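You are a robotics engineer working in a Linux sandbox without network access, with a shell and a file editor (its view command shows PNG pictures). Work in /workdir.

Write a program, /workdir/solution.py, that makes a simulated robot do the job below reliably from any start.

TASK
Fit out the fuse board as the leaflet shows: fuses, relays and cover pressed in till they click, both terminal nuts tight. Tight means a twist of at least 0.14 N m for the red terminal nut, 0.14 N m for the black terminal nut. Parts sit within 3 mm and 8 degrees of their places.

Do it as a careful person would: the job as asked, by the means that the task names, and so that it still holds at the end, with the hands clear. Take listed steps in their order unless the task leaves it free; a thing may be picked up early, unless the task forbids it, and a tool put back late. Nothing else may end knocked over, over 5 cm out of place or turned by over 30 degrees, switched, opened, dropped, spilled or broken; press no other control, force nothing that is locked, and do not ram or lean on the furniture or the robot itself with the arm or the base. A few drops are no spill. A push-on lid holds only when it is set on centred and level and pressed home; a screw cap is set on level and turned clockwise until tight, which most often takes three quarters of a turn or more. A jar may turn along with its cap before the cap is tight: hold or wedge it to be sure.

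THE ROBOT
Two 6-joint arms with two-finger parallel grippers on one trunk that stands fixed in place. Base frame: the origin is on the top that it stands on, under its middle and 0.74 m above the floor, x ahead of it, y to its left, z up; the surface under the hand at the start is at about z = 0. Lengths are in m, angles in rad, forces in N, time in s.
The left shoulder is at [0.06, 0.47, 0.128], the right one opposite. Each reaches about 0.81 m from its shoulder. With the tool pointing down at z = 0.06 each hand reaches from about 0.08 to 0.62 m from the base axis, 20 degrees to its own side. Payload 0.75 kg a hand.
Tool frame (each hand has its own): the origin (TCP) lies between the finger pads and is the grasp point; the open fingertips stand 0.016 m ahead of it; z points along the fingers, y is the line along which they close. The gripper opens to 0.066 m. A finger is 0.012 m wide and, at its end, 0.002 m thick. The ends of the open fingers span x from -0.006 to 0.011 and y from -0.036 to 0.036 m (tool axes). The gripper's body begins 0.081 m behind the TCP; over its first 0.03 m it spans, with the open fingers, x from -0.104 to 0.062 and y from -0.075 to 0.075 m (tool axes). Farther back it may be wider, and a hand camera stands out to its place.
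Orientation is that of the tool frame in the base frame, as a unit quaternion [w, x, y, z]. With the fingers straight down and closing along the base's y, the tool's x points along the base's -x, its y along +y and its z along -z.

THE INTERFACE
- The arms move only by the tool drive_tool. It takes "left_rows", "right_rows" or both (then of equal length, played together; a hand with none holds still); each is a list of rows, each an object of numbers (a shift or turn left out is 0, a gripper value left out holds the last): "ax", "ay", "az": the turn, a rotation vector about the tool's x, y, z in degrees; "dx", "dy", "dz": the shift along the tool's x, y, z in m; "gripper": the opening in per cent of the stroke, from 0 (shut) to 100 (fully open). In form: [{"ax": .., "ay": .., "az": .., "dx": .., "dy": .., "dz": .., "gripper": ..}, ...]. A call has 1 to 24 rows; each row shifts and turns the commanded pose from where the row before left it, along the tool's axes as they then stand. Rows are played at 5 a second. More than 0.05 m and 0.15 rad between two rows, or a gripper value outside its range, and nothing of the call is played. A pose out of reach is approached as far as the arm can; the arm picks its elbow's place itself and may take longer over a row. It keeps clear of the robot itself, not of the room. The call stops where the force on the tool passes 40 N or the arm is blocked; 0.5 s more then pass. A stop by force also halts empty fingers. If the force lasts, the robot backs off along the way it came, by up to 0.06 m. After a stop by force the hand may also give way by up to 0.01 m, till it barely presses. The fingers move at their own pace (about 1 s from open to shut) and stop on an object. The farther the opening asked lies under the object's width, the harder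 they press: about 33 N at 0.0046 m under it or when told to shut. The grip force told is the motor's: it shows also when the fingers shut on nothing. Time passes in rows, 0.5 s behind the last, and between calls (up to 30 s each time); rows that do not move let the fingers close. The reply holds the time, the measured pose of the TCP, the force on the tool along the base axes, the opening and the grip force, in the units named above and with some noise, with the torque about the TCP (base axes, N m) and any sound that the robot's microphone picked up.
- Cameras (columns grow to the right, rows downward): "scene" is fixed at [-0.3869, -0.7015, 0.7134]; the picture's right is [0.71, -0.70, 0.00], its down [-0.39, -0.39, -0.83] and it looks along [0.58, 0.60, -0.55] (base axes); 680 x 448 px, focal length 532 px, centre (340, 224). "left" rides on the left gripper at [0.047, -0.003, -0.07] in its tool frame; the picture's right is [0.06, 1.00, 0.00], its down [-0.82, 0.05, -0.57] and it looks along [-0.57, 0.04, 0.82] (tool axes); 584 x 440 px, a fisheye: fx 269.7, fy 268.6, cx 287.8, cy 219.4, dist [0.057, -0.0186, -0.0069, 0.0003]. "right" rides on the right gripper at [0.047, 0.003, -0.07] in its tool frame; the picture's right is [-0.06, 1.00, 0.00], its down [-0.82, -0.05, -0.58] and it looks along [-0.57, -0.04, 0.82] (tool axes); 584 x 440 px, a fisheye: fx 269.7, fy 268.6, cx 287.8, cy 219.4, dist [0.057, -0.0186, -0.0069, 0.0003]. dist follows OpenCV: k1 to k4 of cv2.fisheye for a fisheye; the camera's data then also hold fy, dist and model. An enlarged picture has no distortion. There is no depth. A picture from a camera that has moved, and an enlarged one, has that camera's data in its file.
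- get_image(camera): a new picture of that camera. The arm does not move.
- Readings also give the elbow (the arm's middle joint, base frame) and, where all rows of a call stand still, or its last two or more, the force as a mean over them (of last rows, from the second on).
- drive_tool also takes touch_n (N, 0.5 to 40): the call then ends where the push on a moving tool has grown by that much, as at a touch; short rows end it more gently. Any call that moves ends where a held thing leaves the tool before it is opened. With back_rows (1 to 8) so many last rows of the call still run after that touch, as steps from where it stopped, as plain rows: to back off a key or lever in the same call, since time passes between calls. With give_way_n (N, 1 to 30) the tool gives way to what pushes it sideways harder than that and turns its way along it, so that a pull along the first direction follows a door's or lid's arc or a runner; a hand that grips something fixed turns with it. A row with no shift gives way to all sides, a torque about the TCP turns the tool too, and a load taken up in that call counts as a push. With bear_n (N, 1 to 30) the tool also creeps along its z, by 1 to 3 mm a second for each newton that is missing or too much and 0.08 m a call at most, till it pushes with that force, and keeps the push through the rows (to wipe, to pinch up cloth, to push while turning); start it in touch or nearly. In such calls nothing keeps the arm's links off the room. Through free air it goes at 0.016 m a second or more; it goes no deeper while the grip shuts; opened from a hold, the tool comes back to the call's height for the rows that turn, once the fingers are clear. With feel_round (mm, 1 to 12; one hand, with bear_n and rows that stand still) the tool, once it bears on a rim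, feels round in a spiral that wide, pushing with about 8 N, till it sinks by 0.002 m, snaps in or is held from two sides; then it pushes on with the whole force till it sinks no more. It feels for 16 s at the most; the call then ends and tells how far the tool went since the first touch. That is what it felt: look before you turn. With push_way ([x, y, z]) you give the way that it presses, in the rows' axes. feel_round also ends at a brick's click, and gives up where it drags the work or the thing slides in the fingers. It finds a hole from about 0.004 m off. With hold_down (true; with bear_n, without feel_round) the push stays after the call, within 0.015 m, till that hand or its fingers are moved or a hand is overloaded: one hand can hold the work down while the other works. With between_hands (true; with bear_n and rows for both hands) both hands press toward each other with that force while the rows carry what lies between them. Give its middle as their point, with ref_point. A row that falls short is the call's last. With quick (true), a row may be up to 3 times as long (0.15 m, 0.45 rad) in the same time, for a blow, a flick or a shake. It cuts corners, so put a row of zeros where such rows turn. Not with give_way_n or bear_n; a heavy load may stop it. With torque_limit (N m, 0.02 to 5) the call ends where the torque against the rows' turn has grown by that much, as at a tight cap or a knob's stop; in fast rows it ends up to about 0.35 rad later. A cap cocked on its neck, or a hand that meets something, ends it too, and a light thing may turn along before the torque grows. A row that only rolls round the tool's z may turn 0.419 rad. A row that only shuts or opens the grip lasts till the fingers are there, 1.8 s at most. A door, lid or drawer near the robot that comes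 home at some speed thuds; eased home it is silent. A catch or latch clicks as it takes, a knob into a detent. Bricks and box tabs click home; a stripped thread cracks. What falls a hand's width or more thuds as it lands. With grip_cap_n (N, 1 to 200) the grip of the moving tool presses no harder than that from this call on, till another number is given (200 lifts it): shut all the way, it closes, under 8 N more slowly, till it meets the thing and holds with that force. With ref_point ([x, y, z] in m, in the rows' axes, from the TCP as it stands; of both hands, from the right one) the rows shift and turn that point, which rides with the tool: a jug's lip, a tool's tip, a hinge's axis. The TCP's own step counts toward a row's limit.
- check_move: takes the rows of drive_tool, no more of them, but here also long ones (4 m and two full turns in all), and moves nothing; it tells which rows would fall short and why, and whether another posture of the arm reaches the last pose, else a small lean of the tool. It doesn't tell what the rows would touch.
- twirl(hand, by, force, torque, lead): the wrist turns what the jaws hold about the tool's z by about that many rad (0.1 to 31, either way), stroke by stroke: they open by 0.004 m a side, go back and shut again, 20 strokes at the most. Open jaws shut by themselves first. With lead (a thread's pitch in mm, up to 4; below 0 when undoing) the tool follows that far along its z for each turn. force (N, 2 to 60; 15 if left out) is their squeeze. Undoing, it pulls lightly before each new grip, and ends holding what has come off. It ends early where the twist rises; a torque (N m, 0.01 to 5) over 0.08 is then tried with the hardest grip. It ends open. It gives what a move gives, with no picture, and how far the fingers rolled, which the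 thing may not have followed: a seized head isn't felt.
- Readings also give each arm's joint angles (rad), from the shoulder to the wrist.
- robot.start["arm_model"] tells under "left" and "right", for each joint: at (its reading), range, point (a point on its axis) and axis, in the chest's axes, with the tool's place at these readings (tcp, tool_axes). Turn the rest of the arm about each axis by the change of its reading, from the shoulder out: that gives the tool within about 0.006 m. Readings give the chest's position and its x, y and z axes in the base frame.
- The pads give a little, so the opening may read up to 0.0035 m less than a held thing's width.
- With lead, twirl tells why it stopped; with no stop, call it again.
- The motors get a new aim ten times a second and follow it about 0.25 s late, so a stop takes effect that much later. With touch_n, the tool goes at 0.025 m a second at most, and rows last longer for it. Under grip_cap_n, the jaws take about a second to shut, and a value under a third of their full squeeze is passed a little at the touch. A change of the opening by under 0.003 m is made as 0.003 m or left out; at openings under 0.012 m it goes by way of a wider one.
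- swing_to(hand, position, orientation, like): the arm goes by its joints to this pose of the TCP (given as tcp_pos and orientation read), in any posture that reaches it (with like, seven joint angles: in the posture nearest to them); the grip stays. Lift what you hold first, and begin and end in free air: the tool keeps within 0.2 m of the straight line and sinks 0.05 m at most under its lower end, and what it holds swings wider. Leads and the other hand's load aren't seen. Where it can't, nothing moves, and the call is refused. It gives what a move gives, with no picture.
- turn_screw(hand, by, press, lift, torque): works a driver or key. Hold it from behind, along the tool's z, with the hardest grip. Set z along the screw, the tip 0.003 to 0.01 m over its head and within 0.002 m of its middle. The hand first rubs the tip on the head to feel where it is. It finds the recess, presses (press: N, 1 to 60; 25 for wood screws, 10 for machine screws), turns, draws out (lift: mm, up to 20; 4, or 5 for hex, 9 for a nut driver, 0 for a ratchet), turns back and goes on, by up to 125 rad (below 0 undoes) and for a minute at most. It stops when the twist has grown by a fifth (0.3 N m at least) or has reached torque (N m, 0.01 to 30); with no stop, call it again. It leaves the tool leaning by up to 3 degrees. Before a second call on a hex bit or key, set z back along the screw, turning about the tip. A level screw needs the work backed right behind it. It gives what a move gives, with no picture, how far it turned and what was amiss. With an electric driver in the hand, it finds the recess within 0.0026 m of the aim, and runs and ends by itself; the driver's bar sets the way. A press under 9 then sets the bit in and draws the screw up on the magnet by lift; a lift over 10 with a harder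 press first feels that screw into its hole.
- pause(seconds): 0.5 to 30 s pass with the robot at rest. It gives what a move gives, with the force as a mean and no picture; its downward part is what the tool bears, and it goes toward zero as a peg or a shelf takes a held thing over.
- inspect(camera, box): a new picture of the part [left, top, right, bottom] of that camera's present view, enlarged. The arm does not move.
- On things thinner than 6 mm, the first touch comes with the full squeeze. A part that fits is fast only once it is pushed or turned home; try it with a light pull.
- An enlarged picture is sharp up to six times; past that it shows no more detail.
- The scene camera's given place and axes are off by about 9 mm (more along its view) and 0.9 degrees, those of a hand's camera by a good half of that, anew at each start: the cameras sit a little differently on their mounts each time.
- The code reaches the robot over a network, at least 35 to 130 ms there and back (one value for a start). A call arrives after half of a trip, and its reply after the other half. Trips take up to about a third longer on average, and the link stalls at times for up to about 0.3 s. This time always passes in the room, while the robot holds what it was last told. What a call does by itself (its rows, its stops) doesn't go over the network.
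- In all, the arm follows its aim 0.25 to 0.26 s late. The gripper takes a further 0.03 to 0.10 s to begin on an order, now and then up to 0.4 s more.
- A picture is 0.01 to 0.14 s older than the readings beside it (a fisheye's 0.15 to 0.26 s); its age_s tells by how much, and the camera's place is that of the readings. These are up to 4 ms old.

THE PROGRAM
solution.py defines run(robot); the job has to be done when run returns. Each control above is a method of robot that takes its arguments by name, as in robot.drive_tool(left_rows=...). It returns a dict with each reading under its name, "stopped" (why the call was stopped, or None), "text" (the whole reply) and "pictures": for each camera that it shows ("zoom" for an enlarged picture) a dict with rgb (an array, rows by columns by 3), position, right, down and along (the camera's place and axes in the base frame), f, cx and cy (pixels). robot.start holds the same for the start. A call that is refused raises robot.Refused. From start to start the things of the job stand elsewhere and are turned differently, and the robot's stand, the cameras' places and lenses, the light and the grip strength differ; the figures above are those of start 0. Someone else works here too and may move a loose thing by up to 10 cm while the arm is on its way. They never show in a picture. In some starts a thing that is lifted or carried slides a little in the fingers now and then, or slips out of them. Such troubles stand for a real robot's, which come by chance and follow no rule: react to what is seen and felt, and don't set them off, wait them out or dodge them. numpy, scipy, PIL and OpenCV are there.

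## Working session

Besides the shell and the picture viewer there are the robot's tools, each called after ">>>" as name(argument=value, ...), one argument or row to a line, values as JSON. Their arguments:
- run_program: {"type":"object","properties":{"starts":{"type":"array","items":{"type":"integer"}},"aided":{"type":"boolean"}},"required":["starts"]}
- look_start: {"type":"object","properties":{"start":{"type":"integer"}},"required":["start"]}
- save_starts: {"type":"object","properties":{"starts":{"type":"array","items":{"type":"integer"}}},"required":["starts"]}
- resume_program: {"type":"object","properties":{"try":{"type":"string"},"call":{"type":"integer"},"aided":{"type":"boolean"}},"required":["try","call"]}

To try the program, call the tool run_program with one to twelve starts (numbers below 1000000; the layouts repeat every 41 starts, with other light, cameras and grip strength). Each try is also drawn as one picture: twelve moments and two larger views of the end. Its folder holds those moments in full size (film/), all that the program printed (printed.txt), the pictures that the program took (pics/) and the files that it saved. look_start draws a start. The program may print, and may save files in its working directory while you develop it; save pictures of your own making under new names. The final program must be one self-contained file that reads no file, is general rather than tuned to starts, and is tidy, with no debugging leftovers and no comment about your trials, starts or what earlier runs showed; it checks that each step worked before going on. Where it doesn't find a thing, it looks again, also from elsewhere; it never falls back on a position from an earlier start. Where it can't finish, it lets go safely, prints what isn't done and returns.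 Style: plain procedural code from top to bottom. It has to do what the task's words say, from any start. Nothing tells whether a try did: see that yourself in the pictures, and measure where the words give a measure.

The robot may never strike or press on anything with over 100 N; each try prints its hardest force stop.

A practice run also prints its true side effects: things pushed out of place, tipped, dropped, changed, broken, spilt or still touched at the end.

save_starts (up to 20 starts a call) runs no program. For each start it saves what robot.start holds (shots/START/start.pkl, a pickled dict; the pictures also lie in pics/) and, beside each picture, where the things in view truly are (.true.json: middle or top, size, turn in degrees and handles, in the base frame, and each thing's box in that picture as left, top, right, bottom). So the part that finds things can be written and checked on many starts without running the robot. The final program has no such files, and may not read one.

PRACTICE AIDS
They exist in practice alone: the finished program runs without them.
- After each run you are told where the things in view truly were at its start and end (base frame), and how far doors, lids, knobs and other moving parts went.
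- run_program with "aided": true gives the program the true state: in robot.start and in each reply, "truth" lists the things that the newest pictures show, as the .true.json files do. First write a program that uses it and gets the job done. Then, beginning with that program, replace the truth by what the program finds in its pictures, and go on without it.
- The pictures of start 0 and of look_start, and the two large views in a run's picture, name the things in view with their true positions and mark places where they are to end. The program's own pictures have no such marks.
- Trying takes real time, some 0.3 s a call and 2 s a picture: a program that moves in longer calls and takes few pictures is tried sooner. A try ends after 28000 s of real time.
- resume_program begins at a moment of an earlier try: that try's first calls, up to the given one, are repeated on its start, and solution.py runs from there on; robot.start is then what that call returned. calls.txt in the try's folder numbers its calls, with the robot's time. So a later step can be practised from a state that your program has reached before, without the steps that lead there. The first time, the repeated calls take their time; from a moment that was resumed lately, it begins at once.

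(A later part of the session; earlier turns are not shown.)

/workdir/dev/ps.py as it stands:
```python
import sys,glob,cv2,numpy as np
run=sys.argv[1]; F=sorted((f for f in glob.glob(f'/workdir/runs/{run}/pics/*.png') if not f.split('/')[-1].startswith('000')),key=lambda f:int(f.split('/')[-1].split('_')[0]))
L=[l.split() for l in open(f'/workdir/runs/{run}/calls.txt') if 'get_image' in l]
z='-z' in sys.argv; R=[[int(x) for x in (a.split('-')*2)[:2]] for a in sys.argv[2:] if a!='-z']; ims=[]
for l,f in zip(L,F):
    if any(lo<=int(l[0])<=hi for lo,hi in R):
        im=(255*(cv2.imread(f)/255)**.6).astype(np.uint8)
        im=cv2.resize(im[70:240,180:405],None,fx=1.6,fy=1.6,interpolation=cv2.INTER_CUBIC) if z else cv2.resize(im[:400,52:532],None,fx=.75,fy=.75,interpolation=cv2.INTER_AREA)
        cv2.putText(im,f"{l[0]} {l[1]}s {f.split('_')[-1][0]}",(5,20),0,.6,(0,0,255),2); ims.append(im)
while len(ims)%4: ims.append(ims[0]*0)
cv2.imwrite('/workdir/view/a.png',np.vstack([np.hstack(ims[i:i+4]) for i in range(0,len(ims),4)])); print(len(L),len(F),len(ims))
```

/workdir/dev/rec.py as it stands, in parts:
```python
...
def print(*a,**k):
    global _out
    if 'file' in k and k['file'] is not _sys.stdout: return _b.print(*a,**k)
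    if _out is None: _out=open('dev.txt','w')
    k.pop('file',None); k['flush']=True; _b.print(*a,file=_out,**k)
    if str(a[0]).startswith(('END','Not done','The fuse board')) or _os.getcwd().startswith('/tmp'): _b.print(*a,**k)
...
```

View /workdir/view/a.png

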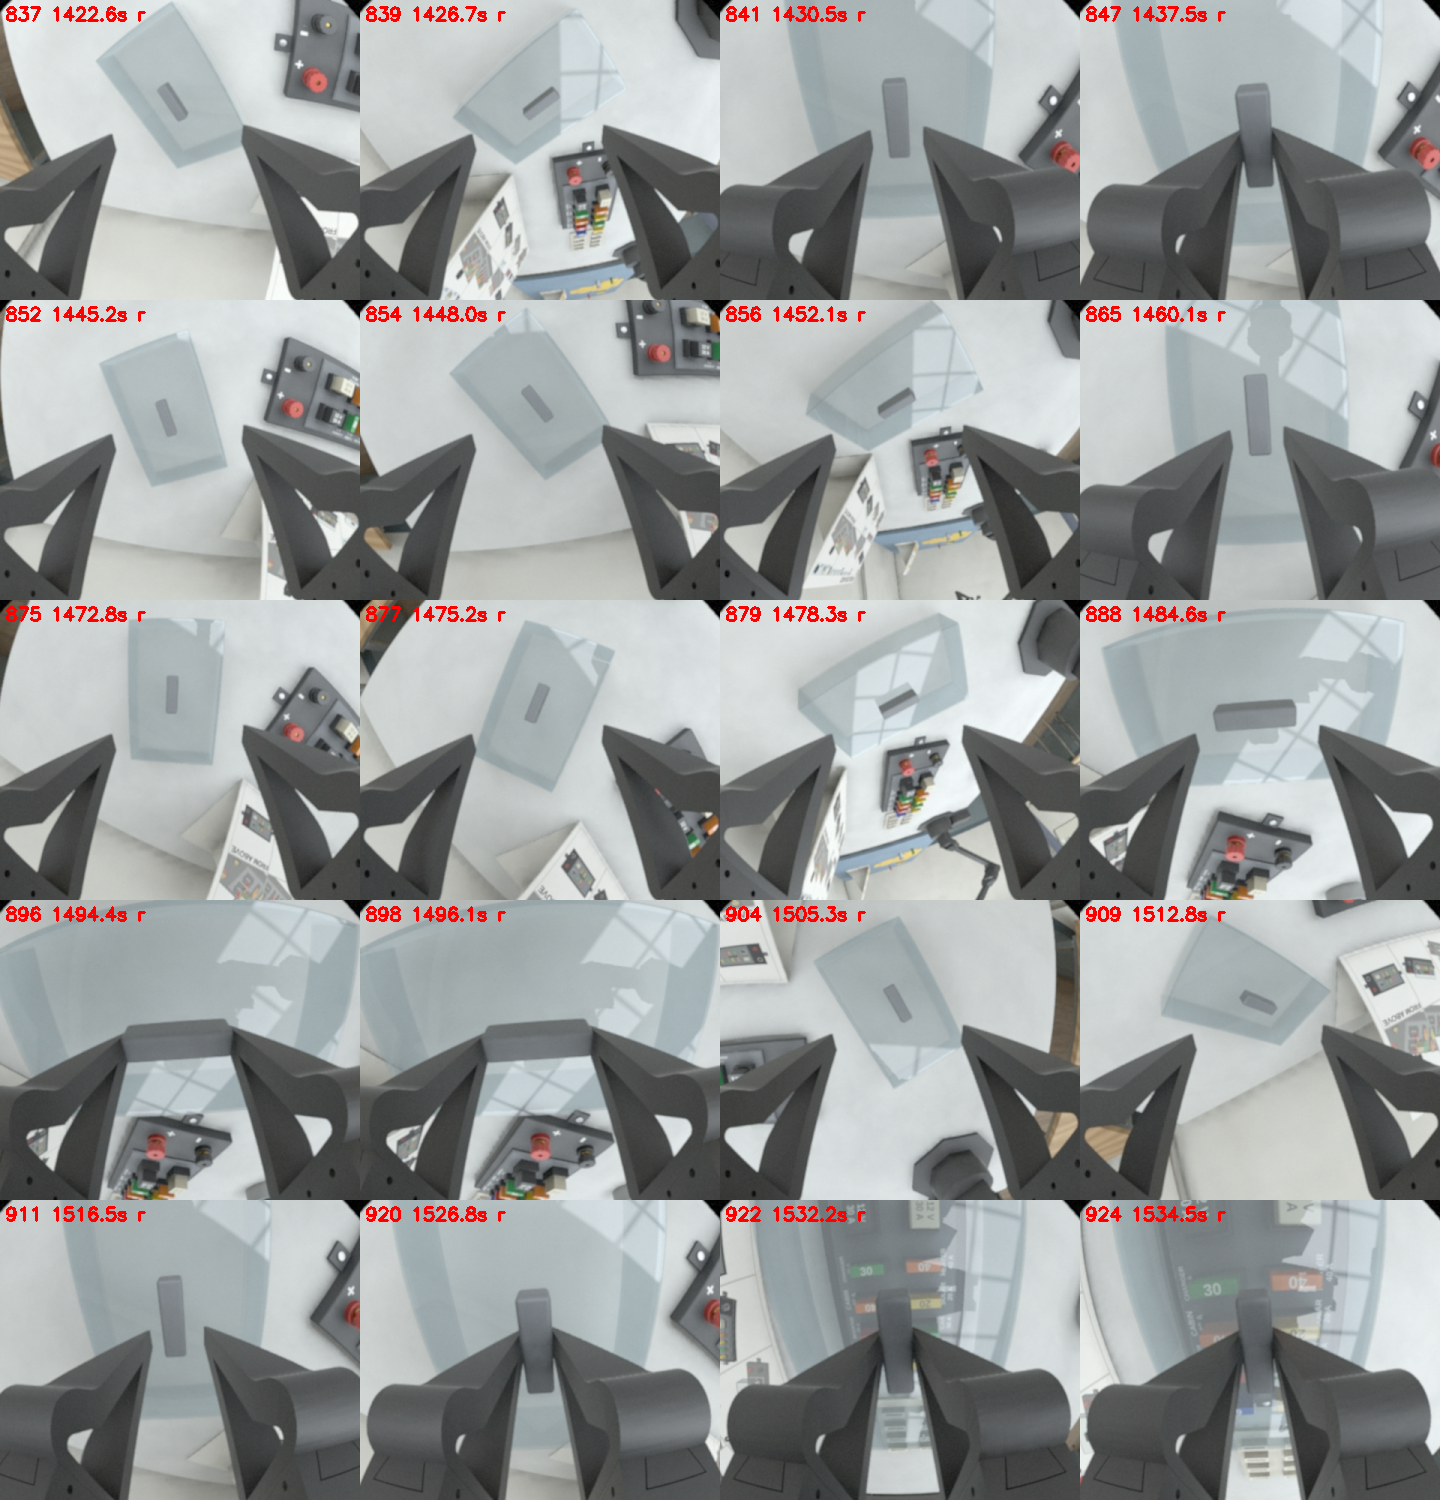

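View /workdir/runs/057_start653/film.png

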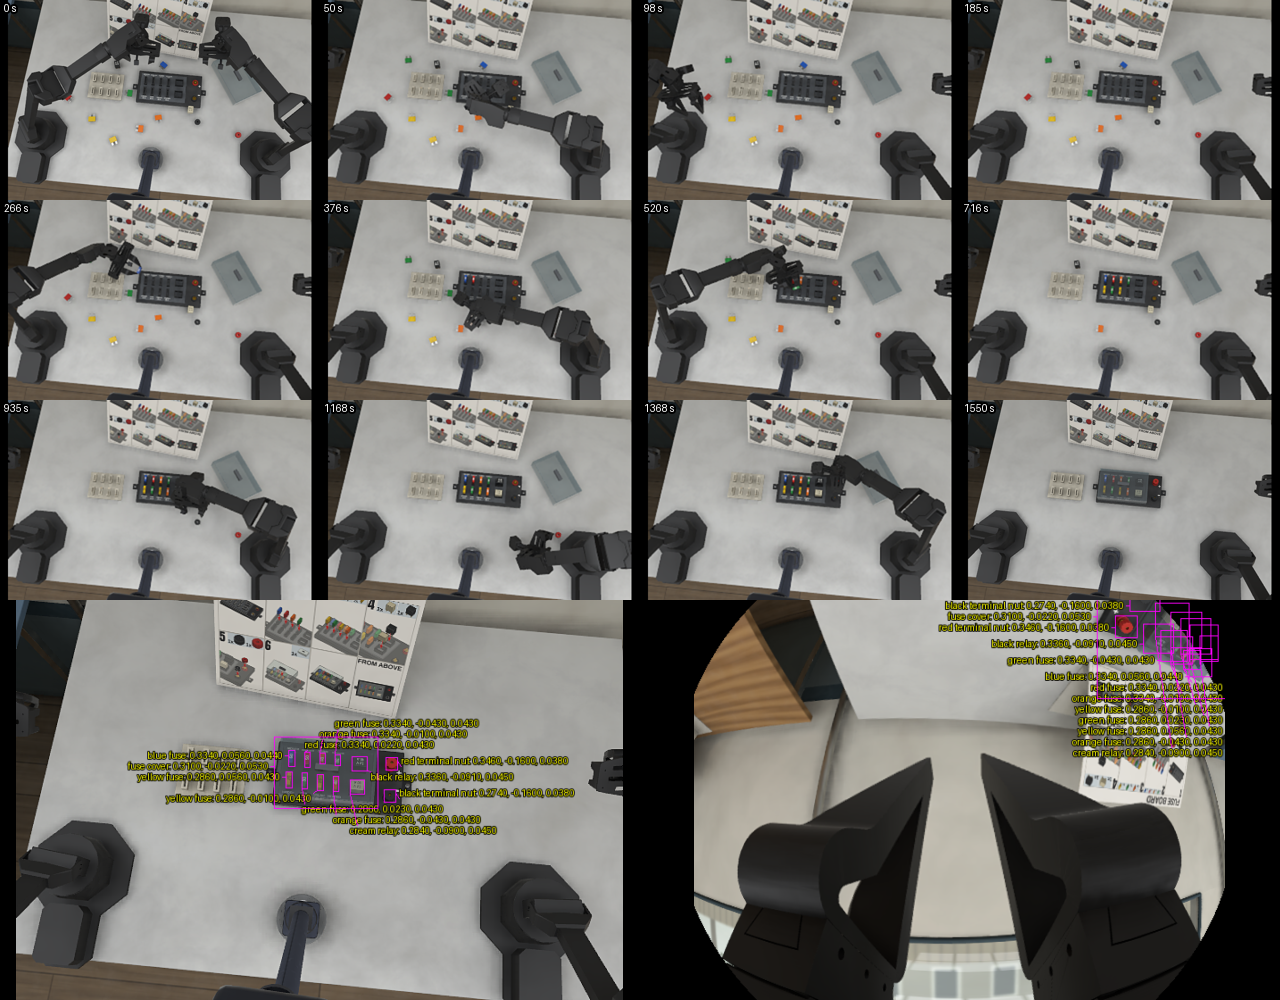

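>>> run_program(
  starts=[41001,82002,123004,164006,205007,246010,287011,328013,369017,410020],
)

```text
start 41001: the program ran to its end; ended at 1398 s after 868 calls; force stops 0; side effects: none; picture: runs/058_start41001/film.png
truly, at the start (base frame, m): blue fuse middle [0.465, 0.353, 0.005], turned 65.0 degrees; red fuse middle [0.146, -0.023, 0.005], turned -37.0 degrees; orange fuse middle [0.475, 0.061, 0.005], turned 169.0 degrees; green fuse middle [0.368, 0.378, 0.005], turned 88.0 degrees; yellow fuse middle [0.128, 0.17, 0.005], turned -88.0 degrees; green fuse middle [0.26, 0.125, 0.005], turned 117.0 degrees; yellow fuse middle [0.393, 0.162, 0.005], turned -154.0 degrees; orange fuse middle [0.217, 0.024, 0.005], turned 179.0 degrees; black relay middle [0.195, 0.16, 0.018], turned 114.0 degrees; cream relay middle [0.276, 0.263, 0.018], turned -98.0 degrees; red terminal nut middle [0.231, -0.044, 0.008], turned 91.0 degrees; black terminal nut middle [0.481, -0.216, 0.008], turned 3.0 degrees; fuse cover middle [0.461, -0.378, 0.033], turned -140.0 degrees; leaflet middle [0.594, 0.059, 0.133], turned -87.0 degrees
truly, at the end (base frame, m): blue fuse middle [0.384, 0.106, 0.043], turned -91.0 degrees; red fuse middle [0.384, 0.073, 0.043], turned 91.0 degrees; orange fuse middle [0.384, 0.04, 0.043], turned -90.0 degrees; green fuse middle [0.336, 0.073, 0.043], turned -90.0 degrees; yellow fuse middle [0.336, 0.106, 0.043], turned -89.0 degrees; green fuse middle [0.384, 0.007, 0.044], turned -90.0 degrees; yellow fuse middle [0.336, 0.04, 0.043], turned -90.0 degrees; orange fuse middle [0.336, 0.007, 0.043], turned 90.0 degrees; black relay middle [0.386, -0.04, 0.045], turned -91.0 degrees; cream relay middle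 [0.334, -0.04, 0.044], turned 90.0 degrees; red terminal nut middle [0.396, -0.11, 0.038], turned 60.0 degrees; black terminal nut middle [0.324, -0.11, 0.038], turned -97.0 degrees; fuse cover middle [0.36, 0.028, 0.053], turned 90.0 degrees
The fuse board is fitted out.

start 82002: the program ran to its end; ended at 1519 s after 817 calls; force stops 0; side effects: none; picture: runs/058_start82002/film.png
truly, at the start (base frame, m): blue fuse middle [0.428, 0.028, 0.005], turned -107.0 degrees; red fuse middle [0.081, 0.185, 0.005], turned -2.0 degrees; orange fuse middle [0.176, 0.08, 0.005], turned 170.0 degrees; green fuse middle [0.394, 0.171, 0.005], turned 35.0 degrees; yellow fuse middle [0.24, 0.312, 0.007], turned -69.0 degrees; green fuse middle [0.125, -0.007, 0.005], turned -37.0 degrees; yellow fuse middle [0.435, 0.158, 0.005], turned 99.0 degrees; orange fuse middle [0.493, 0.338, 0.005], turned 21.0 degrees; black relay middle [0.18, 0.254, 0.018], turned 135.0 degrees; cream relay middle [0.332, 0.374, 0.018], turned 4.0 degrees; red terminal nut middle [0.154, -0.154, 0.008], turned 97.0 degrees; black terminal nut middle [0.212, -0.12, 0.008], turned 136.0 degrees; fuse cover middle [0.385, -0.37, 0.033], turned -24.0 degrees; leaflet middle [0.567, 0.01, 0.133], turned -91.0 degrees
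truly, at the end (base frame, m): blue fuse middle [0.334, 0.056, 0.043], turned -90.0 degrees; red fuse middle [0.334, 0.023, 0.043], turned -91.0 degrees; orange fuse middle [0.334, -0.01, 0.043], turned -90.0 degrees; green fuse middle [0.334, -0.043, 0.043], turned -90.0 degrees; yellow fuse middle [0.286, -0.01, 0.043], turned -89.0 degrees; green fuse middle [0.286, 0.023, 0.043], turned 89.0 degrees; yellow fuse middle [0.286, 0.056, 0.044], turned -89.0 degrees; orange fuse middle [0.286, -0.044, 0.044], turned -90.0 degrees; black relay middle [0.336, -0.091, 0.044], turned -90.0 degrees; cream relay middle [0.284, -0.09, 0.044], turned 90.0 degrees; red terminal nut middle [0.346, -0.16, 0.038], turned -21.0 degrees; black terminal nut middle [0.274, -0.16, 0.038], turned -158.0 degrees; fuse cover middle [0.31, -0.022, 0.053], turned 90.0 degrees
Setback with the orange fuse: it is not where it was.
The fuse board is fitted out.

start 123004: the program ran to its end; ended at 1714 s after 997 calls; force stops 0; side effects: none; picture: runs/058_start123004/film.png
truly, at the start (base frame, m): blue fuse middle [0.402, 0.166, 0.005], turned 46.0 degrees; red fuse middle [0.44, 0.002, 0.005], turned -16.0 degrees; orange fuse middle [0.08, 0.12, 0.005], turned 80.0 degrees; green fuse middle [0.466, 0.291, 0.005], turned -87.0 degrees; yellow fuse middle [0.156, 0.249, 0.005], turned -71.0 degrees; green fuse middle [0.354, 0.372, 0.005], turned 118.0 degrees; yellow fuse middle [0.19, -0.004, 0.005], turned 138.0 degrees; orange fuse middle [0.147, -0.137, 0.005], turned -141.0 degrees; black relay middle [0.423, 0.23, 0.018], turned 19.0 degrees; cream relay middle [0.2, 0.337, 0.018], turned 70.0 degrees; red terminal nut middle [0.198, -0.075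, 0.008], turned -107.0 degrees; black terminal nut middle [0.112, -0.304, 0.008], turned -49.0 degrees; fuse cover middle [0.259, -0.36, 0.033], turned 102.0 degrees; leaflet middle [0.591, 0.019, 0.133], turned -91.0 degrees
truly, at the end (base frame, m): blue fuse middle [0.334, 0.056, 0.044], turned -90.0 degrees; red fuse middle [0.334, 0.023, 0.043], turned -90.0 degrees; orange fuse middle [0.286, -0.044, 0.043], turned -90.0 degrees; green fuse middle [0.286, 0.023, 0.043], turned -90.0 degrees; yellow fuse middle [0.286, -0.01, 0.043], turned -90.0 degrees; green fuse middle [0.334, -0.043, 0.043], turned -90.0 degrees; yellow fuse middle [0.286, 0.056, 0.043], turned -90.0 degrees; orange fuse middle [0.334, -0.01, 0.043], turned 90.0 degrees; black relay middle [0.336, -0.091, 0.045], turned 90.0 degrees; cream relay middle [0.284, -0.09, 0.045], turned -90.0 degrees; red terminal nut middle [0.346, -0.16, 0.038], turned 86.0 degrees; black terminal nut middle [0.274, -0.16, 0.038], turned -80.0 degrees; fuse cover middle [0.31, -0.022, 0.053], turned 90.0 degrees
Setback with the clear cover: the right arm was stopped: stopped in row 7 (right hand): the held thing left the tool; the commanded pose is now the measured one.
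The fuse board is fitted out.

start 164006: the program ran to its end; ended at 1571 s after 992 calls; force stops 0; side effects: none; picture: runs/058_start164006/film.png
truly, at the start (base frame, m): blue fuse middle [0.135, -0.125, 0.005], turned 66.0 degrees; red fuse middle [0.145, 0.185, 0.005], turned 116.0 degrees; orange fuse middle [0.067, 0.156, 0.005], turned -63.0 degrees; green fuse middle [0.208, 0.1, 0.013], turned 87.0 degrees; yellow fuse middle [0.142, -0.067, 0.005], turned -121.0 degrees; green fuse middle [0.388, 0.268, 0.005], turned 41.0 degrees; yellow fuse middle [0.315, 0.104, 0.007], turned 151.0 degrees; orange fuse middle [0.202, 0.067, 0.005], turned 149.0 degrees; black relay middle [0.147, 0.082, 0.018], turned 77.0 degrees; cream relay middle [0.127, -0.007, 0.018], turned 74.0 degrees; red terminal nut middle [0.17, -0.288, 0.008], turned 56.0 degrees; black terminal nut middle [0.055, -0.074, 0.008], turned 79.0 degrees; fuse cover middle [0.279, -0.384, 0.033], turned 88.0 degrees; leaflet middle [0.526, -0.018, 0.133], turned -98.0 degrees
truly, at the end (base frame, m): blue fuse middle [0.284, 0.006, 0.043], turned 90.0 degrees; red fuse middle [0.284, -0.027, 0.043], turned -90.0 degrees; orange fuse middle [0.236, -0.093, 0.043], turned -90.0 degrees; green fuse middle [0.236, -0.027, 0.043], turned -90.0 degrees; yellow fuse middle [0.236, 0.006, 0.043], turned -90.0 degrees; green fuse middle [0.284, -0.093, 0.043], turned -90.0 degrees; yellow fuse middle [0.236, -0.06, 0.043], turned -90.0 degrees; orange fuse middle [0.284, -0.06, 0.043], turned -90.0 degrees; black relay middle [0.286, -0.14, 0.044], turned 88.0 degrees; cream relay middle [0.234, -0.14, 0.045], turned 90.0 degrees; red terminal nut middle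 [0.296, -0.21, 0.038], turned 57.0 degrees; black terminal nut middle [0.224, -0.21, 0.038], turned 20.0 degrees; fuse cover middle [0.26, -0.072, 0.053], turned 90.0 degrees
The fuse board is fitted out.

start 205007: the program ran to its end; ended at 1393 s after 857 calls; force stops 0; side effects: none; picture: runs/058_start205007/film.png
truly, at the start (base frame, m): blue fuse middle [0.44, -0.069, 0.005], turned -19.0 degrees; red fuse middle [0.437, 0.059, 0.005], turned 7.0 degrees; orange fuse middle [0.297, 0.314, 0.008], turned -80.0 degrees; green fuse middle [0.173, 0.318, 0.005], turned 120.0 degrees; yellow fuse middle [0.101, 0.157, 0.005], turned -51.0 degrees; green fuse middle [0.167, 0.139, 0.005], turned -93.0 degrees; yellow fuse middle [0.399, 0.131, 0.005], turned -92.0 degrees; orange fuse middle [0.189, -0.055, 0.005], turned -99.0 degrees; black relay middle [0.096, 0.003, 0.018], turned -32.0 degrees; cream relay middle [0.421, 0.207, 0.018], turned -17.0 degrees; red terminal nut middle [0.129, -0.244, 0.008], turned -71.0 degrees; black terminal nut middle [0.125, -0.068, 0.008], turned 126.0 degrees; fuse cover middle [0.287, -0.352, 0.033], turned 136.0 degrees; leaflet middle [0.592, -0.079, 0.133], turned -86.0 degrees
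truly, at the end (base frame, m): blue fuse middle [0.334, 0.056, 0.043], turned 91.0 degrees; red fuse middle [0.334, 0.023, 0.043], turned -90.0 degrees; orange fuse middle [0.286, -0.044, 0.043], turned -90.0 degrees; green fuse middle [0.286, 0.023, 0.043], turned -91.0 degrees; yellow fuse middle [0.286, -0.01, 0.043], turned -90.0 degrees; green fuse middle [0.334, -0.043, 0.043], turned -90.0 degrees; yellow fuse middle [0.286, 0.056, 0.043], turned -90.0 degrees; orange fuse middle [0.334, -0.01, 0.045], turned 89.0 degrees; black relay middle [0.336, -0.09, 0.045], turned -90.0 degrees; cream relay middle [0.284, -0.09, 0.044], turned 89.0 degrees; red terminal nut middle [0.346, -0.16, 0.038], turned -164.0 degrees; black terminal nut middle [0.274, -0.16, 0.038], turned 25.0 degrees; fuse cover middle [0.31, -0.022, 0.053], turned 90.0 degrees
The fuse board is fitted out.

start 246010: the program ran to its end; ended at 1329 s after 845 calls; force stops 0; side effects: none; picture: runs/058_start246010/film.png
truly, at the start (base frame, m): blue fuse middle [0.195, 0.349, 0.005], turned 109.0 degrees; red fuse middle [0.518, 0.3, 0.005], turned 29.0 degrees; orange fuse middle [0.451, -0.049, 0.005], turned -9.0 degrees; green fuse middle [0.488, 0.098, 0.005], turned -45.0 degrees; yellow fuse middle [0.44, 0.283, 0.005], turned 68.0 degrees; green fuse middle [0.207, 0.202, 0.005], turned -54.0 degrees; yellow fuse middle [0.079, 0.157, 0.005], turned -153.0 degrees; orange fuse middle [0.41, 0.179, 0.005], turned 22.0 degrees; black relay middle [0.233, 0.429, 0.018], turned -123.0 degrees; cream relay middle [0.274, 0.088, 0.018], turned 76.0 degrees; red terminal nut middle [0.12, -0.144, 0.008], turned 20.0 degrees; black terminal nut middle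 [0.188, -0.22, 0.008], turned 177.0 degrees; fuse cover middle [0.391, -0.29, 0.033], turned -126.0 degrees; leaflet middle [0.652, 0.002, 0.133], turned -88.0 degrees
truly, at the end (base frame, m): blue fuse middle [0.384, 0.106, 0.043], turned -89.0 degrees; red fuse middle [0.384, 0.073, 0.043], turned -90.0 degrees; orange fuse middle [0.384, 0.04, 0.044], turned 90.0 degrees; green fuse middle [0.384, 0.007, 0.043], turned -90.0 degrees; yellow fuse middle [0.336, 0.04, 0.043], turned -90.0 degrees; green fuse middle [0.336, 0.073, 0.043], turned -90.0 degrees; yellow fuse middle [0.336, 0.106, 0.043], turned -90.0 degrees; orange fuse middle [0.336, 0.007, 0.043], turned -91.0 degrees; black relay middle [0.386, -0.041, 0.044], turned -90.0 degrees; cream relay middle [0.334, -0.04, 0.044], turned -90.0 degrees; red terminal nut middle [0.396, -0.11, 0.038], turned -3.0 degrees; black terminal nut middle [0.324, -0.11, 0.038], turned 178.0 degrees; fuse cover middle [0.36, 0.028, 0.053], turned 90.0 degrees
The fuse board is fitted out.

start 287011: the program ran to its end; ended at 1323 s after 762 calls; force stops 0; side effects: none; picture: runs/058_start287011/film.png
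truly, at the start (base frame, m): blue fuse middle [0.476, 0.299, 0.005], turned -130.0 degrees; red fuse middle [0.26, -0.108, 0.005], turned 24.0 degrees; orange fuse middle [0.274, 0.054, 0.005], turned -178.0 degrees; green fuse middle [0.405, 0.076, 0.005], turned 139.0 degrees; yellow fuse middle [0.28, 0.349, 0.005], turned -129.0 degrees; green fuse middle [0.19, 0.037, 0.005], turned 47.0 degrees; yellow fuse middle [0.051, 0.239, 0.005], turned 109.0 degrees; orange fuse middle [0.492, -0.183, 0.005], turned -162.0 degrees; black relay middle [0.483, 0.139, 0.018], turned 4.0 degrees; cream relay middle [0.232, 0.182, 0.018], turned 23.0 degrees; red terminal nut middle [0.121, -0.189, 0.008], turned 46.0 degrees; black terminal nut middle [0.196, -0.176, 0.008], turned -115.0 degrees; fuse cover middle [0.329, -0.415, 0.033], turned -138.0 degrees; leaflet middle [0.643, -0.082, 0.133], turned -88.0 degrees
truly, at the end (base frame, m): blue fuse middle [0.384, 0.006, 0.043], turned -91.0 degrees; red fuse middle [0.384, -0.027, 0.043], turned 90.0 degrees; orange fuse middle [0.336, -0.093, 0.043], turned -91.0 degrees; green fuse middle [0.384, -0.094, 0.043], turned -90.0 degrees; yellow fuse middle [0.336, -0.06, 0.043], turned -90.0 degrees; green fuse middle [0.336, -0.027, 0.043], turned 90.0 degrees; yellow fuse middle [0.336, 0.006, 0.043], turned 90.0 degrees; orange fuse middle [0.384, -0.06, 0.043], turned 90.0 degrees; black relay middle [0.386, -0.14, 0.044], turned -89.0 degrees; cream relay middle [0.334, -0.14, 0.044], turned 89.0 degrees; red terminal nut middle [0.396, -0.21, 0.038], turned 19.0 degrees; black terminal nut middle [0.324, -0.21, 0.038], turned -144.0 degrees; fuse cover middle [0.36, -0.072, 0.053], turned -90.0 degrees
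The fuse board is fitted out.

start 328013: the program ran to its end; ended at 1298 s after 736 calls; force stops 0; side effects: none; picture: runs/058_start328013/film.png
truly, at the start (base frame, m): blue fuse middle [0.558, 0.205, 0.005], turned -59.0 degrees; red fuse middle [0.581, 0.14, 0.005], turned 110.0 degrees; orange fuse middle [0.205, 0.356, 0.005], turned 15.0 degrees; green fuse middle [0.129, 0.027, 0.005], turned -55.0 degrees; yellow fuse middle [0.227, 0.121, 0.005], turned 109.0 degrees; green fuse middle [0.492, -0.063, 0.005], turned -23.0 degrees; yellow fuse middle [0.226, 0.183, 0.005], turned -177.0 degrees; orange fuse middle [0.232, 0.023, 0.005], turned 81.0 degrees; black relay middle [0.493, 0.18, 0.018], turned -5.0 degrees; cream relay middle [0.381, 0.382, 0.018], turned -62.0 degrees; red terminal nut middle [0.313, -0.334, 0.008], turned 176.0 degrees; black terminal nut middle [0.479, -0.176, 0.008], turned -109.0 degrees; fuse cover middle [0.133, -0.186, 0.033], turned 155.0 degrees; leaflet middle [0.636, -0.165, 0.133], turned -89.0 degrees
truly, at the end (base frame, m): blue fuse middle [0.384, 0.056, 0.043], turned -90.0 degrees; red fuse middle [0.384, 0.023, 0.043], turned -90.0 degrees; orange fuse middle [0.336, -0.043, 0.043], turned -90.0 degrees; green fuse middle [0.336, 0.023, 0.044], turned -90.0 degrees; yellow fuse middle [0.336, 0.056, 0.043], turned 90.0 degrees; green fuse middle [0.384, -0.043, 0.043], turned 90.0 degrees; yellow fuse middle [0.336, -0.01, 0.043], turned -90.0 degrees; orange fuse middle [0.384, -0.01, 0.043], turned -90.0 degrees; black relay middle [0.386, -0.09, 0.044], turned -90.0 degrees; cream relay middle [0.334, -0.09, 0.044], turned 89.0 degrees; red terminal nut middle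 [0.396, -0.16, 0.038], turned 177.0 degrees; black terminal nut middle [0.324, -0.16, 0.038], turned -109.0 degrees; fuse cover middle [0.36, -0.022, 0.053], turned 90.0 degrees
The fuse board is fitted out.

start 369017: the program ran to its end; ended at 1450 s after 878 calls; force stops 0; side effects: none; picture: runs/058_start369017/film.png
truly, at the start (base frame, m): blue fuse middle [0.289, 0.415, 0.005], turned -50.0 degrees; red fuse middle [0.371, 0.226, 0.009], turned -141.0 degrees; orange fuse middle [0.133, 0.296, 0.005], turned 122.0 degrees; green fuse middle [0.449, 0.193, 0.005], turned 157.0 degrees; yellow fuse middle [0.102, -0.017, 0.005], turned -121.0 degrees; green fuse middle [0.34, 0.121, 0.005], turned 177.0 degrees; yellow fuse middle [0.419, 0.074, 0.005], turned 110.0 degrees; orange fuse middle [0.051, 0.094, 0.005], turned 73.0 degrees; black relay middle [0.175, -0.029, 0.018], turned -59.0 degrees; cream relay middle [0.229, 0.304, 0.018], turned -11.0 degrees; red terminal nut middle [0.094, -0.169, 0.008], turned -178.0 degrees; black terminal nut middle [0.127, -0.281, 0.008], turned 2.0 degrees; fuse cover middle [0.291, -0.313, 0.033], turned -42.0 degrees; leaflet middle [0.579, -0.078, 0.133], turned -86.0 degrees
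truly, at the end (base frame, m): blue fuse middle [0.334, 0.056, 0.043], turned -90.0 degrees; red fuse middle [0.334, 0.023, 0.043], turned -90.0 degrees; orange fuse middle [0.286, -0.043, 0.043], turned -90.0 degrees; green fuse middle [0.286, 0.023, 0.043], turned -91.0 degrees; yellow fuse middle [0.286, -0.01, 0.043], turned -90.0 degrees; green fuse middle [0.334, -0.043, 0.044], turned -90.0 degrees; yellow fuse middle [0.286, 0.056, 0.043], turned -90.0 degrees; orange fuse middle [0.334, -0.011, 0.044], turned -91.0 degrees; black relay middle [0.336, -0.09, 0.045], turned -91.0 degrees; cream relay middle [0.284, -0.09, 0.045], turned 88.0 degrees; red terminal nut middle [0.346, -0.16, 0.038], turned 63.0 degrees; black terminal nut middle [0.274, -0.16, 0.038], turned -96.0 degrees; fuse cover middle [0.31, -0.022, 0.053], turned -90.0 degrees
The fuse board is fitted out.

start 410020: the program ran to its end; ended at 2146 s after 1553 calls; force stops 0; side effects: none; picture: runs/058_start410020/film.png
truly, at the start (base frame, m): blue fuse middle [0.228, 0.196, 0.005], turned -78.0 degrees; red fuse middle [0.193, 0.017, 0.005], turned 104.0 degrees; orange fuse middle [0.212, 0.078, 0.005], turned -114.0 degrees; green fuse middle [0.526, 0.391, 0.005], turned -98.0 degrees; yellow fuse middle [0.312, 0.184, 0.005], turned 1.0 degrees; green fuse middle [0.13, 0.249, 0.005], turned 67.0 degrees; yellow fuse middle [0.26, -0.005, 0.005], turned 110.0 degrees; orange fuse middle [0.192, 0.307, 0.005], turned -177.0 degrees; black relay middle [0.151, 0.086, 0.018], turned 158.0 degrees; cream relay middle [0.233, -0.093, 0.018], turned 128.0 degrees; red terminal nut middle [0.255, -0.157, 0.008], turned -171.0 degrees; black terminal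 nut middle [0.284, -0.412, 0.008], turned -72.0 degrees; fuse cover middle [0.439, -0.351, 0.033], turned 48.0 degrees; leaflet middle [0.63, 0.032, 0.133], turned -90.0 degrees
truly, at the end (base frame, m): blue fuse middle [0.384, 0.106, 0.043], turned -90.0 degrees; red fuse middle [0.384, 0.073, 0.043], turned -90.0 degrees; orange fuse middle [0.384, 0.04, 0.043], turned -90.0 degrees; green fuse middle [0.336, 0.073, 0.044], turned -90.0 degrees; yellow fuse middle [0.336, 0.04, 0.043], turned -90.0 degrees; green fuse middle [0.384, 0.007, 0.043], turned -92.0 degrees; yellow fuse middle [0.336, 0.106, 0.043], turned 90.0 degrees; orange fuse middle [0.336, 0.007, 0.043], turned -90.0 degrees; black relay middle [0.386, -0.04, 0.045], turned 89.0 degrees; cream relay middle [0.334, -0.04, 0.044], turned 89.0 degrees; red terminal nut middle [0.404, -0.226, 0.012], turned -121.0 degrees; black terminal nut middle [0.324, -0.11, 0.038], turned -47.0 degrees; fuse cover middle [0.44, -0.352, 0.033], turned 47.0 degrees
Setback with the red terminal nut: it is not on its stud.
Setback with the red terminal nut: it is upside down.
Setback with the red terminal nut: the fingers did not get it.
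Setback with the red terminal nut: it is upside down.
Setback with the red terminal nut: the fingers did not get it.
Setback with the red terminal nut: it is upside down.
Setback with the red terminal nut: no grip brings it to its place.
Setback with the red terminal nut: no grip brings it to its place.
Setback with the red terminal nut: no grip brings it to its place.
Setback with the red terminal nut: no grip brings it to its place.
Not done: the red terminal nut, the clear cover.
```

```bash
cd /workdir/dev; awk '$4=="get_image"{printf "%s@%s ",$1,$2}' ../runs/058_start410020/calls.txt | tr ' ' '\n' | tail -75 | tr '\n' ' '; python3 - <<'EOF'
L=[l.split() for l in open('/workdir/runs/058_start410020/calls.txt') if 'get_image' in l]
n=[int(l[0]) for l in L]; gaps=[(a,b) for a,b in zip(n,n[1:]) if b-a>40]; print(gaps)
EOF
```

```text
1114@1565.9 1130@1586.0 1140@1597.5 1144@1604.2 1151@1615.8 1153@1621.2 1162@1636.3 1173@1649.2 1175@1651.4 1181@1659.0 1185@1664.1 1194@1673.5 1200@1680.2 1202@1682.6 1208@1691.2 1210@1695.0 1216@1702.6 1225@1712.8 1227@1715.2 1234@1728.5 1237@1735.8 1239@1740.5 1241@1744.9 1248@1760.4 1258@1771.5 1260@1775.9 1266@1784.3 1270@1787.5 1275@1801.6 1282@1809.7 1284@1814.1 1290@1825.0 1293@1833.0 1309@1843.3 1315@1850.2 1317@1854.7 1323@1864.9 1325@1868.5 1338@1880.4 1345@1888.0 1347@1892.2 1353@1901.2 1355@1906.2 1365@1916.3 1372@1924.3 1375@1930.4 1382@1938.7 1384@1944.0 1386@1948.9 1388@1953.9 1403@1967.5 1411@1976.7 1414@1978.4 1420@1986.5 1422@1990.7 1434@1999.4 1440@2006.0 1443@2007.4 1451@2021.1 1455@2025.4 1469@2040.3 1476@2048.1 1478@2050.1 1484@2059.1 1486@2063.9 1501@2077.9 1509@2086.7 1511@2088.1 1517@2099.3 1521@2103.6 1533@2115.9 1541@2124.7 1543@2128.8 1549@2136.6 1551@2140.1 [(420, 521), (649, 720)]
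```

```bash
cd /workdir/dev; python3 ps.py 058_start410020 720-1070; sed -n 720,800p ../runs/058_start410020/calls.txt | awk '{printf "%s:%s:%s ",$1,$2,substr($4,1,3)}'
```

```text
257 257 68
720:995.9:get 721:999.4:dri 722:999.5:get 723:1002.7:dri 724:1002.8:get 725:1004.2:dri 726:1005.3:dri 727:1006.5:dri 728:1007.7:dri 729:1008.9:dri 730:1010.2:dri 731:1012.0:dri 732:1012.1:get 733:1014.4:dri 734:1014.5:get 735:1016.0:dri 736:1016.1:get 737:1017.4:dri 738:1018.6:dri 739:1020.2:dri 740:1037.5:dri 741:1038.5:dri 742:1038.5:get 743:1041.0:dri 744:1041.0:get 745:1042.3:dri 746:1042.3:get 747:1043.6:dri 748:1044.8:dri 749:1045.9:dri 750:1047.7:dri 751:1064.9:dri 752:1065.8:dri 753:1065.8:get 754:1068.7:dri 755:1068.7:get 756:1070.0:dri 757:1070.0:get 758:1071.3:dri 759:1072.8:dri 760:1073.6:dri 761:1079.4:dri 762:1081.5:dri 763:1082.5:dri 764:1087.9:dri 765:1091.9:dri 766:1093.1:dri 767:1094.4:dri 768:1095.6:dri 769:1097.2:dri 770:1099.3:dri 771:1099.4:get 772:1102.2:dri 773:1102.3:get 774:1105.3:dri 775:1105.3:get 776:1109.4:dri 777:1109.5:get 778:1110.9:che 779:1110.9:che 780:1111.0:che 781:1114.3:che 782:1114.3:che 783:1121.5:dri 784:1121.5:get 785:1122.9:dri 786:1124.1:dri 787:1125.2:dri 788:1126.4:dri 789:1127.5:dri 790:1128.5:dri 791:1130.3:dri 792:1130.3:get 793:1131.9:dri 794:1135.0:dri 795:1135.0:get 796:1136.7:dri 797:1138.1:dri 798:1139.1:dri 799:1140.8:dri 800:1144.5:dri 
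```

View /workdir/view/a.png

```text
read_image /workdir/view/a.png failed: ret.returncode=1, ret.stderr=b'convert: the picture is 1440x5100 pixels; each side may be at most 4096\n'
```

```bash
cd /workdir/dev; python3 ps.py 058_start410020 720-905 -z
```

```text
257 257 40
```

View /workdir/view/a.png

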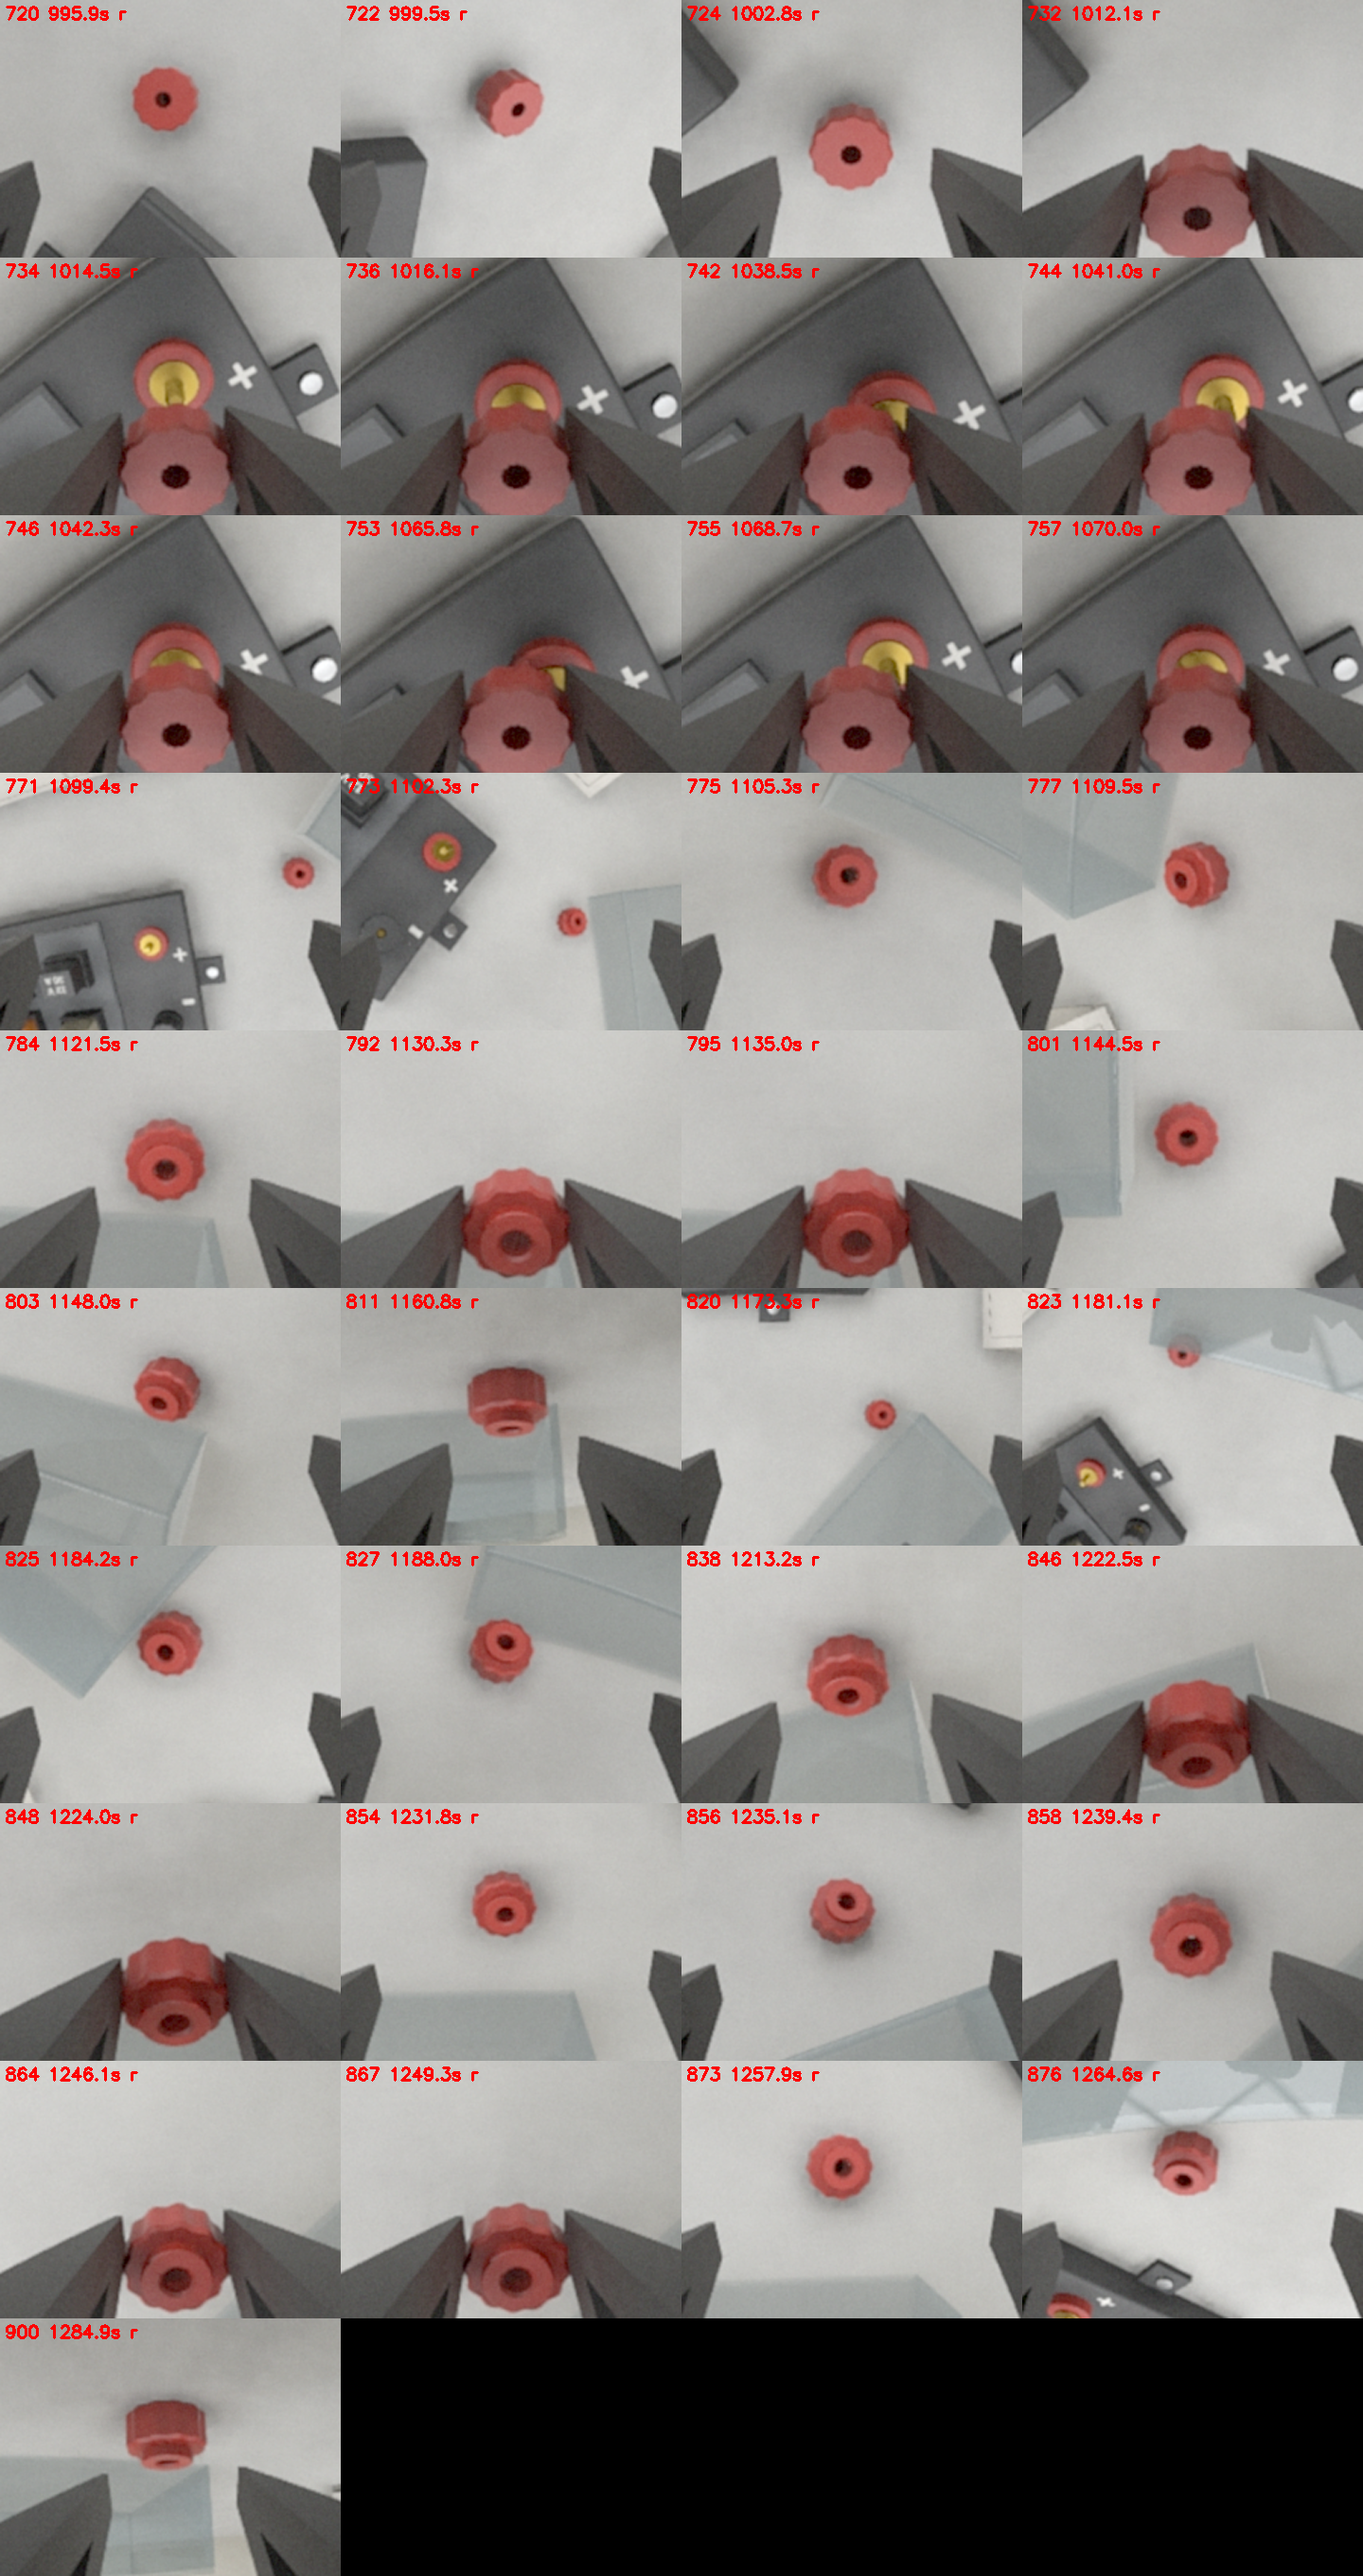

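```bash
cd /workdir; cmp solution.py runs/058_start410020/solution.py && cmp solution.py runs/057_start653/solution.py && echo "solution.py is the tested file"; grep -nE "open\(|pickle|truth|imwrite|imread" solution.py
```

```text
solution.py is the tested file
```

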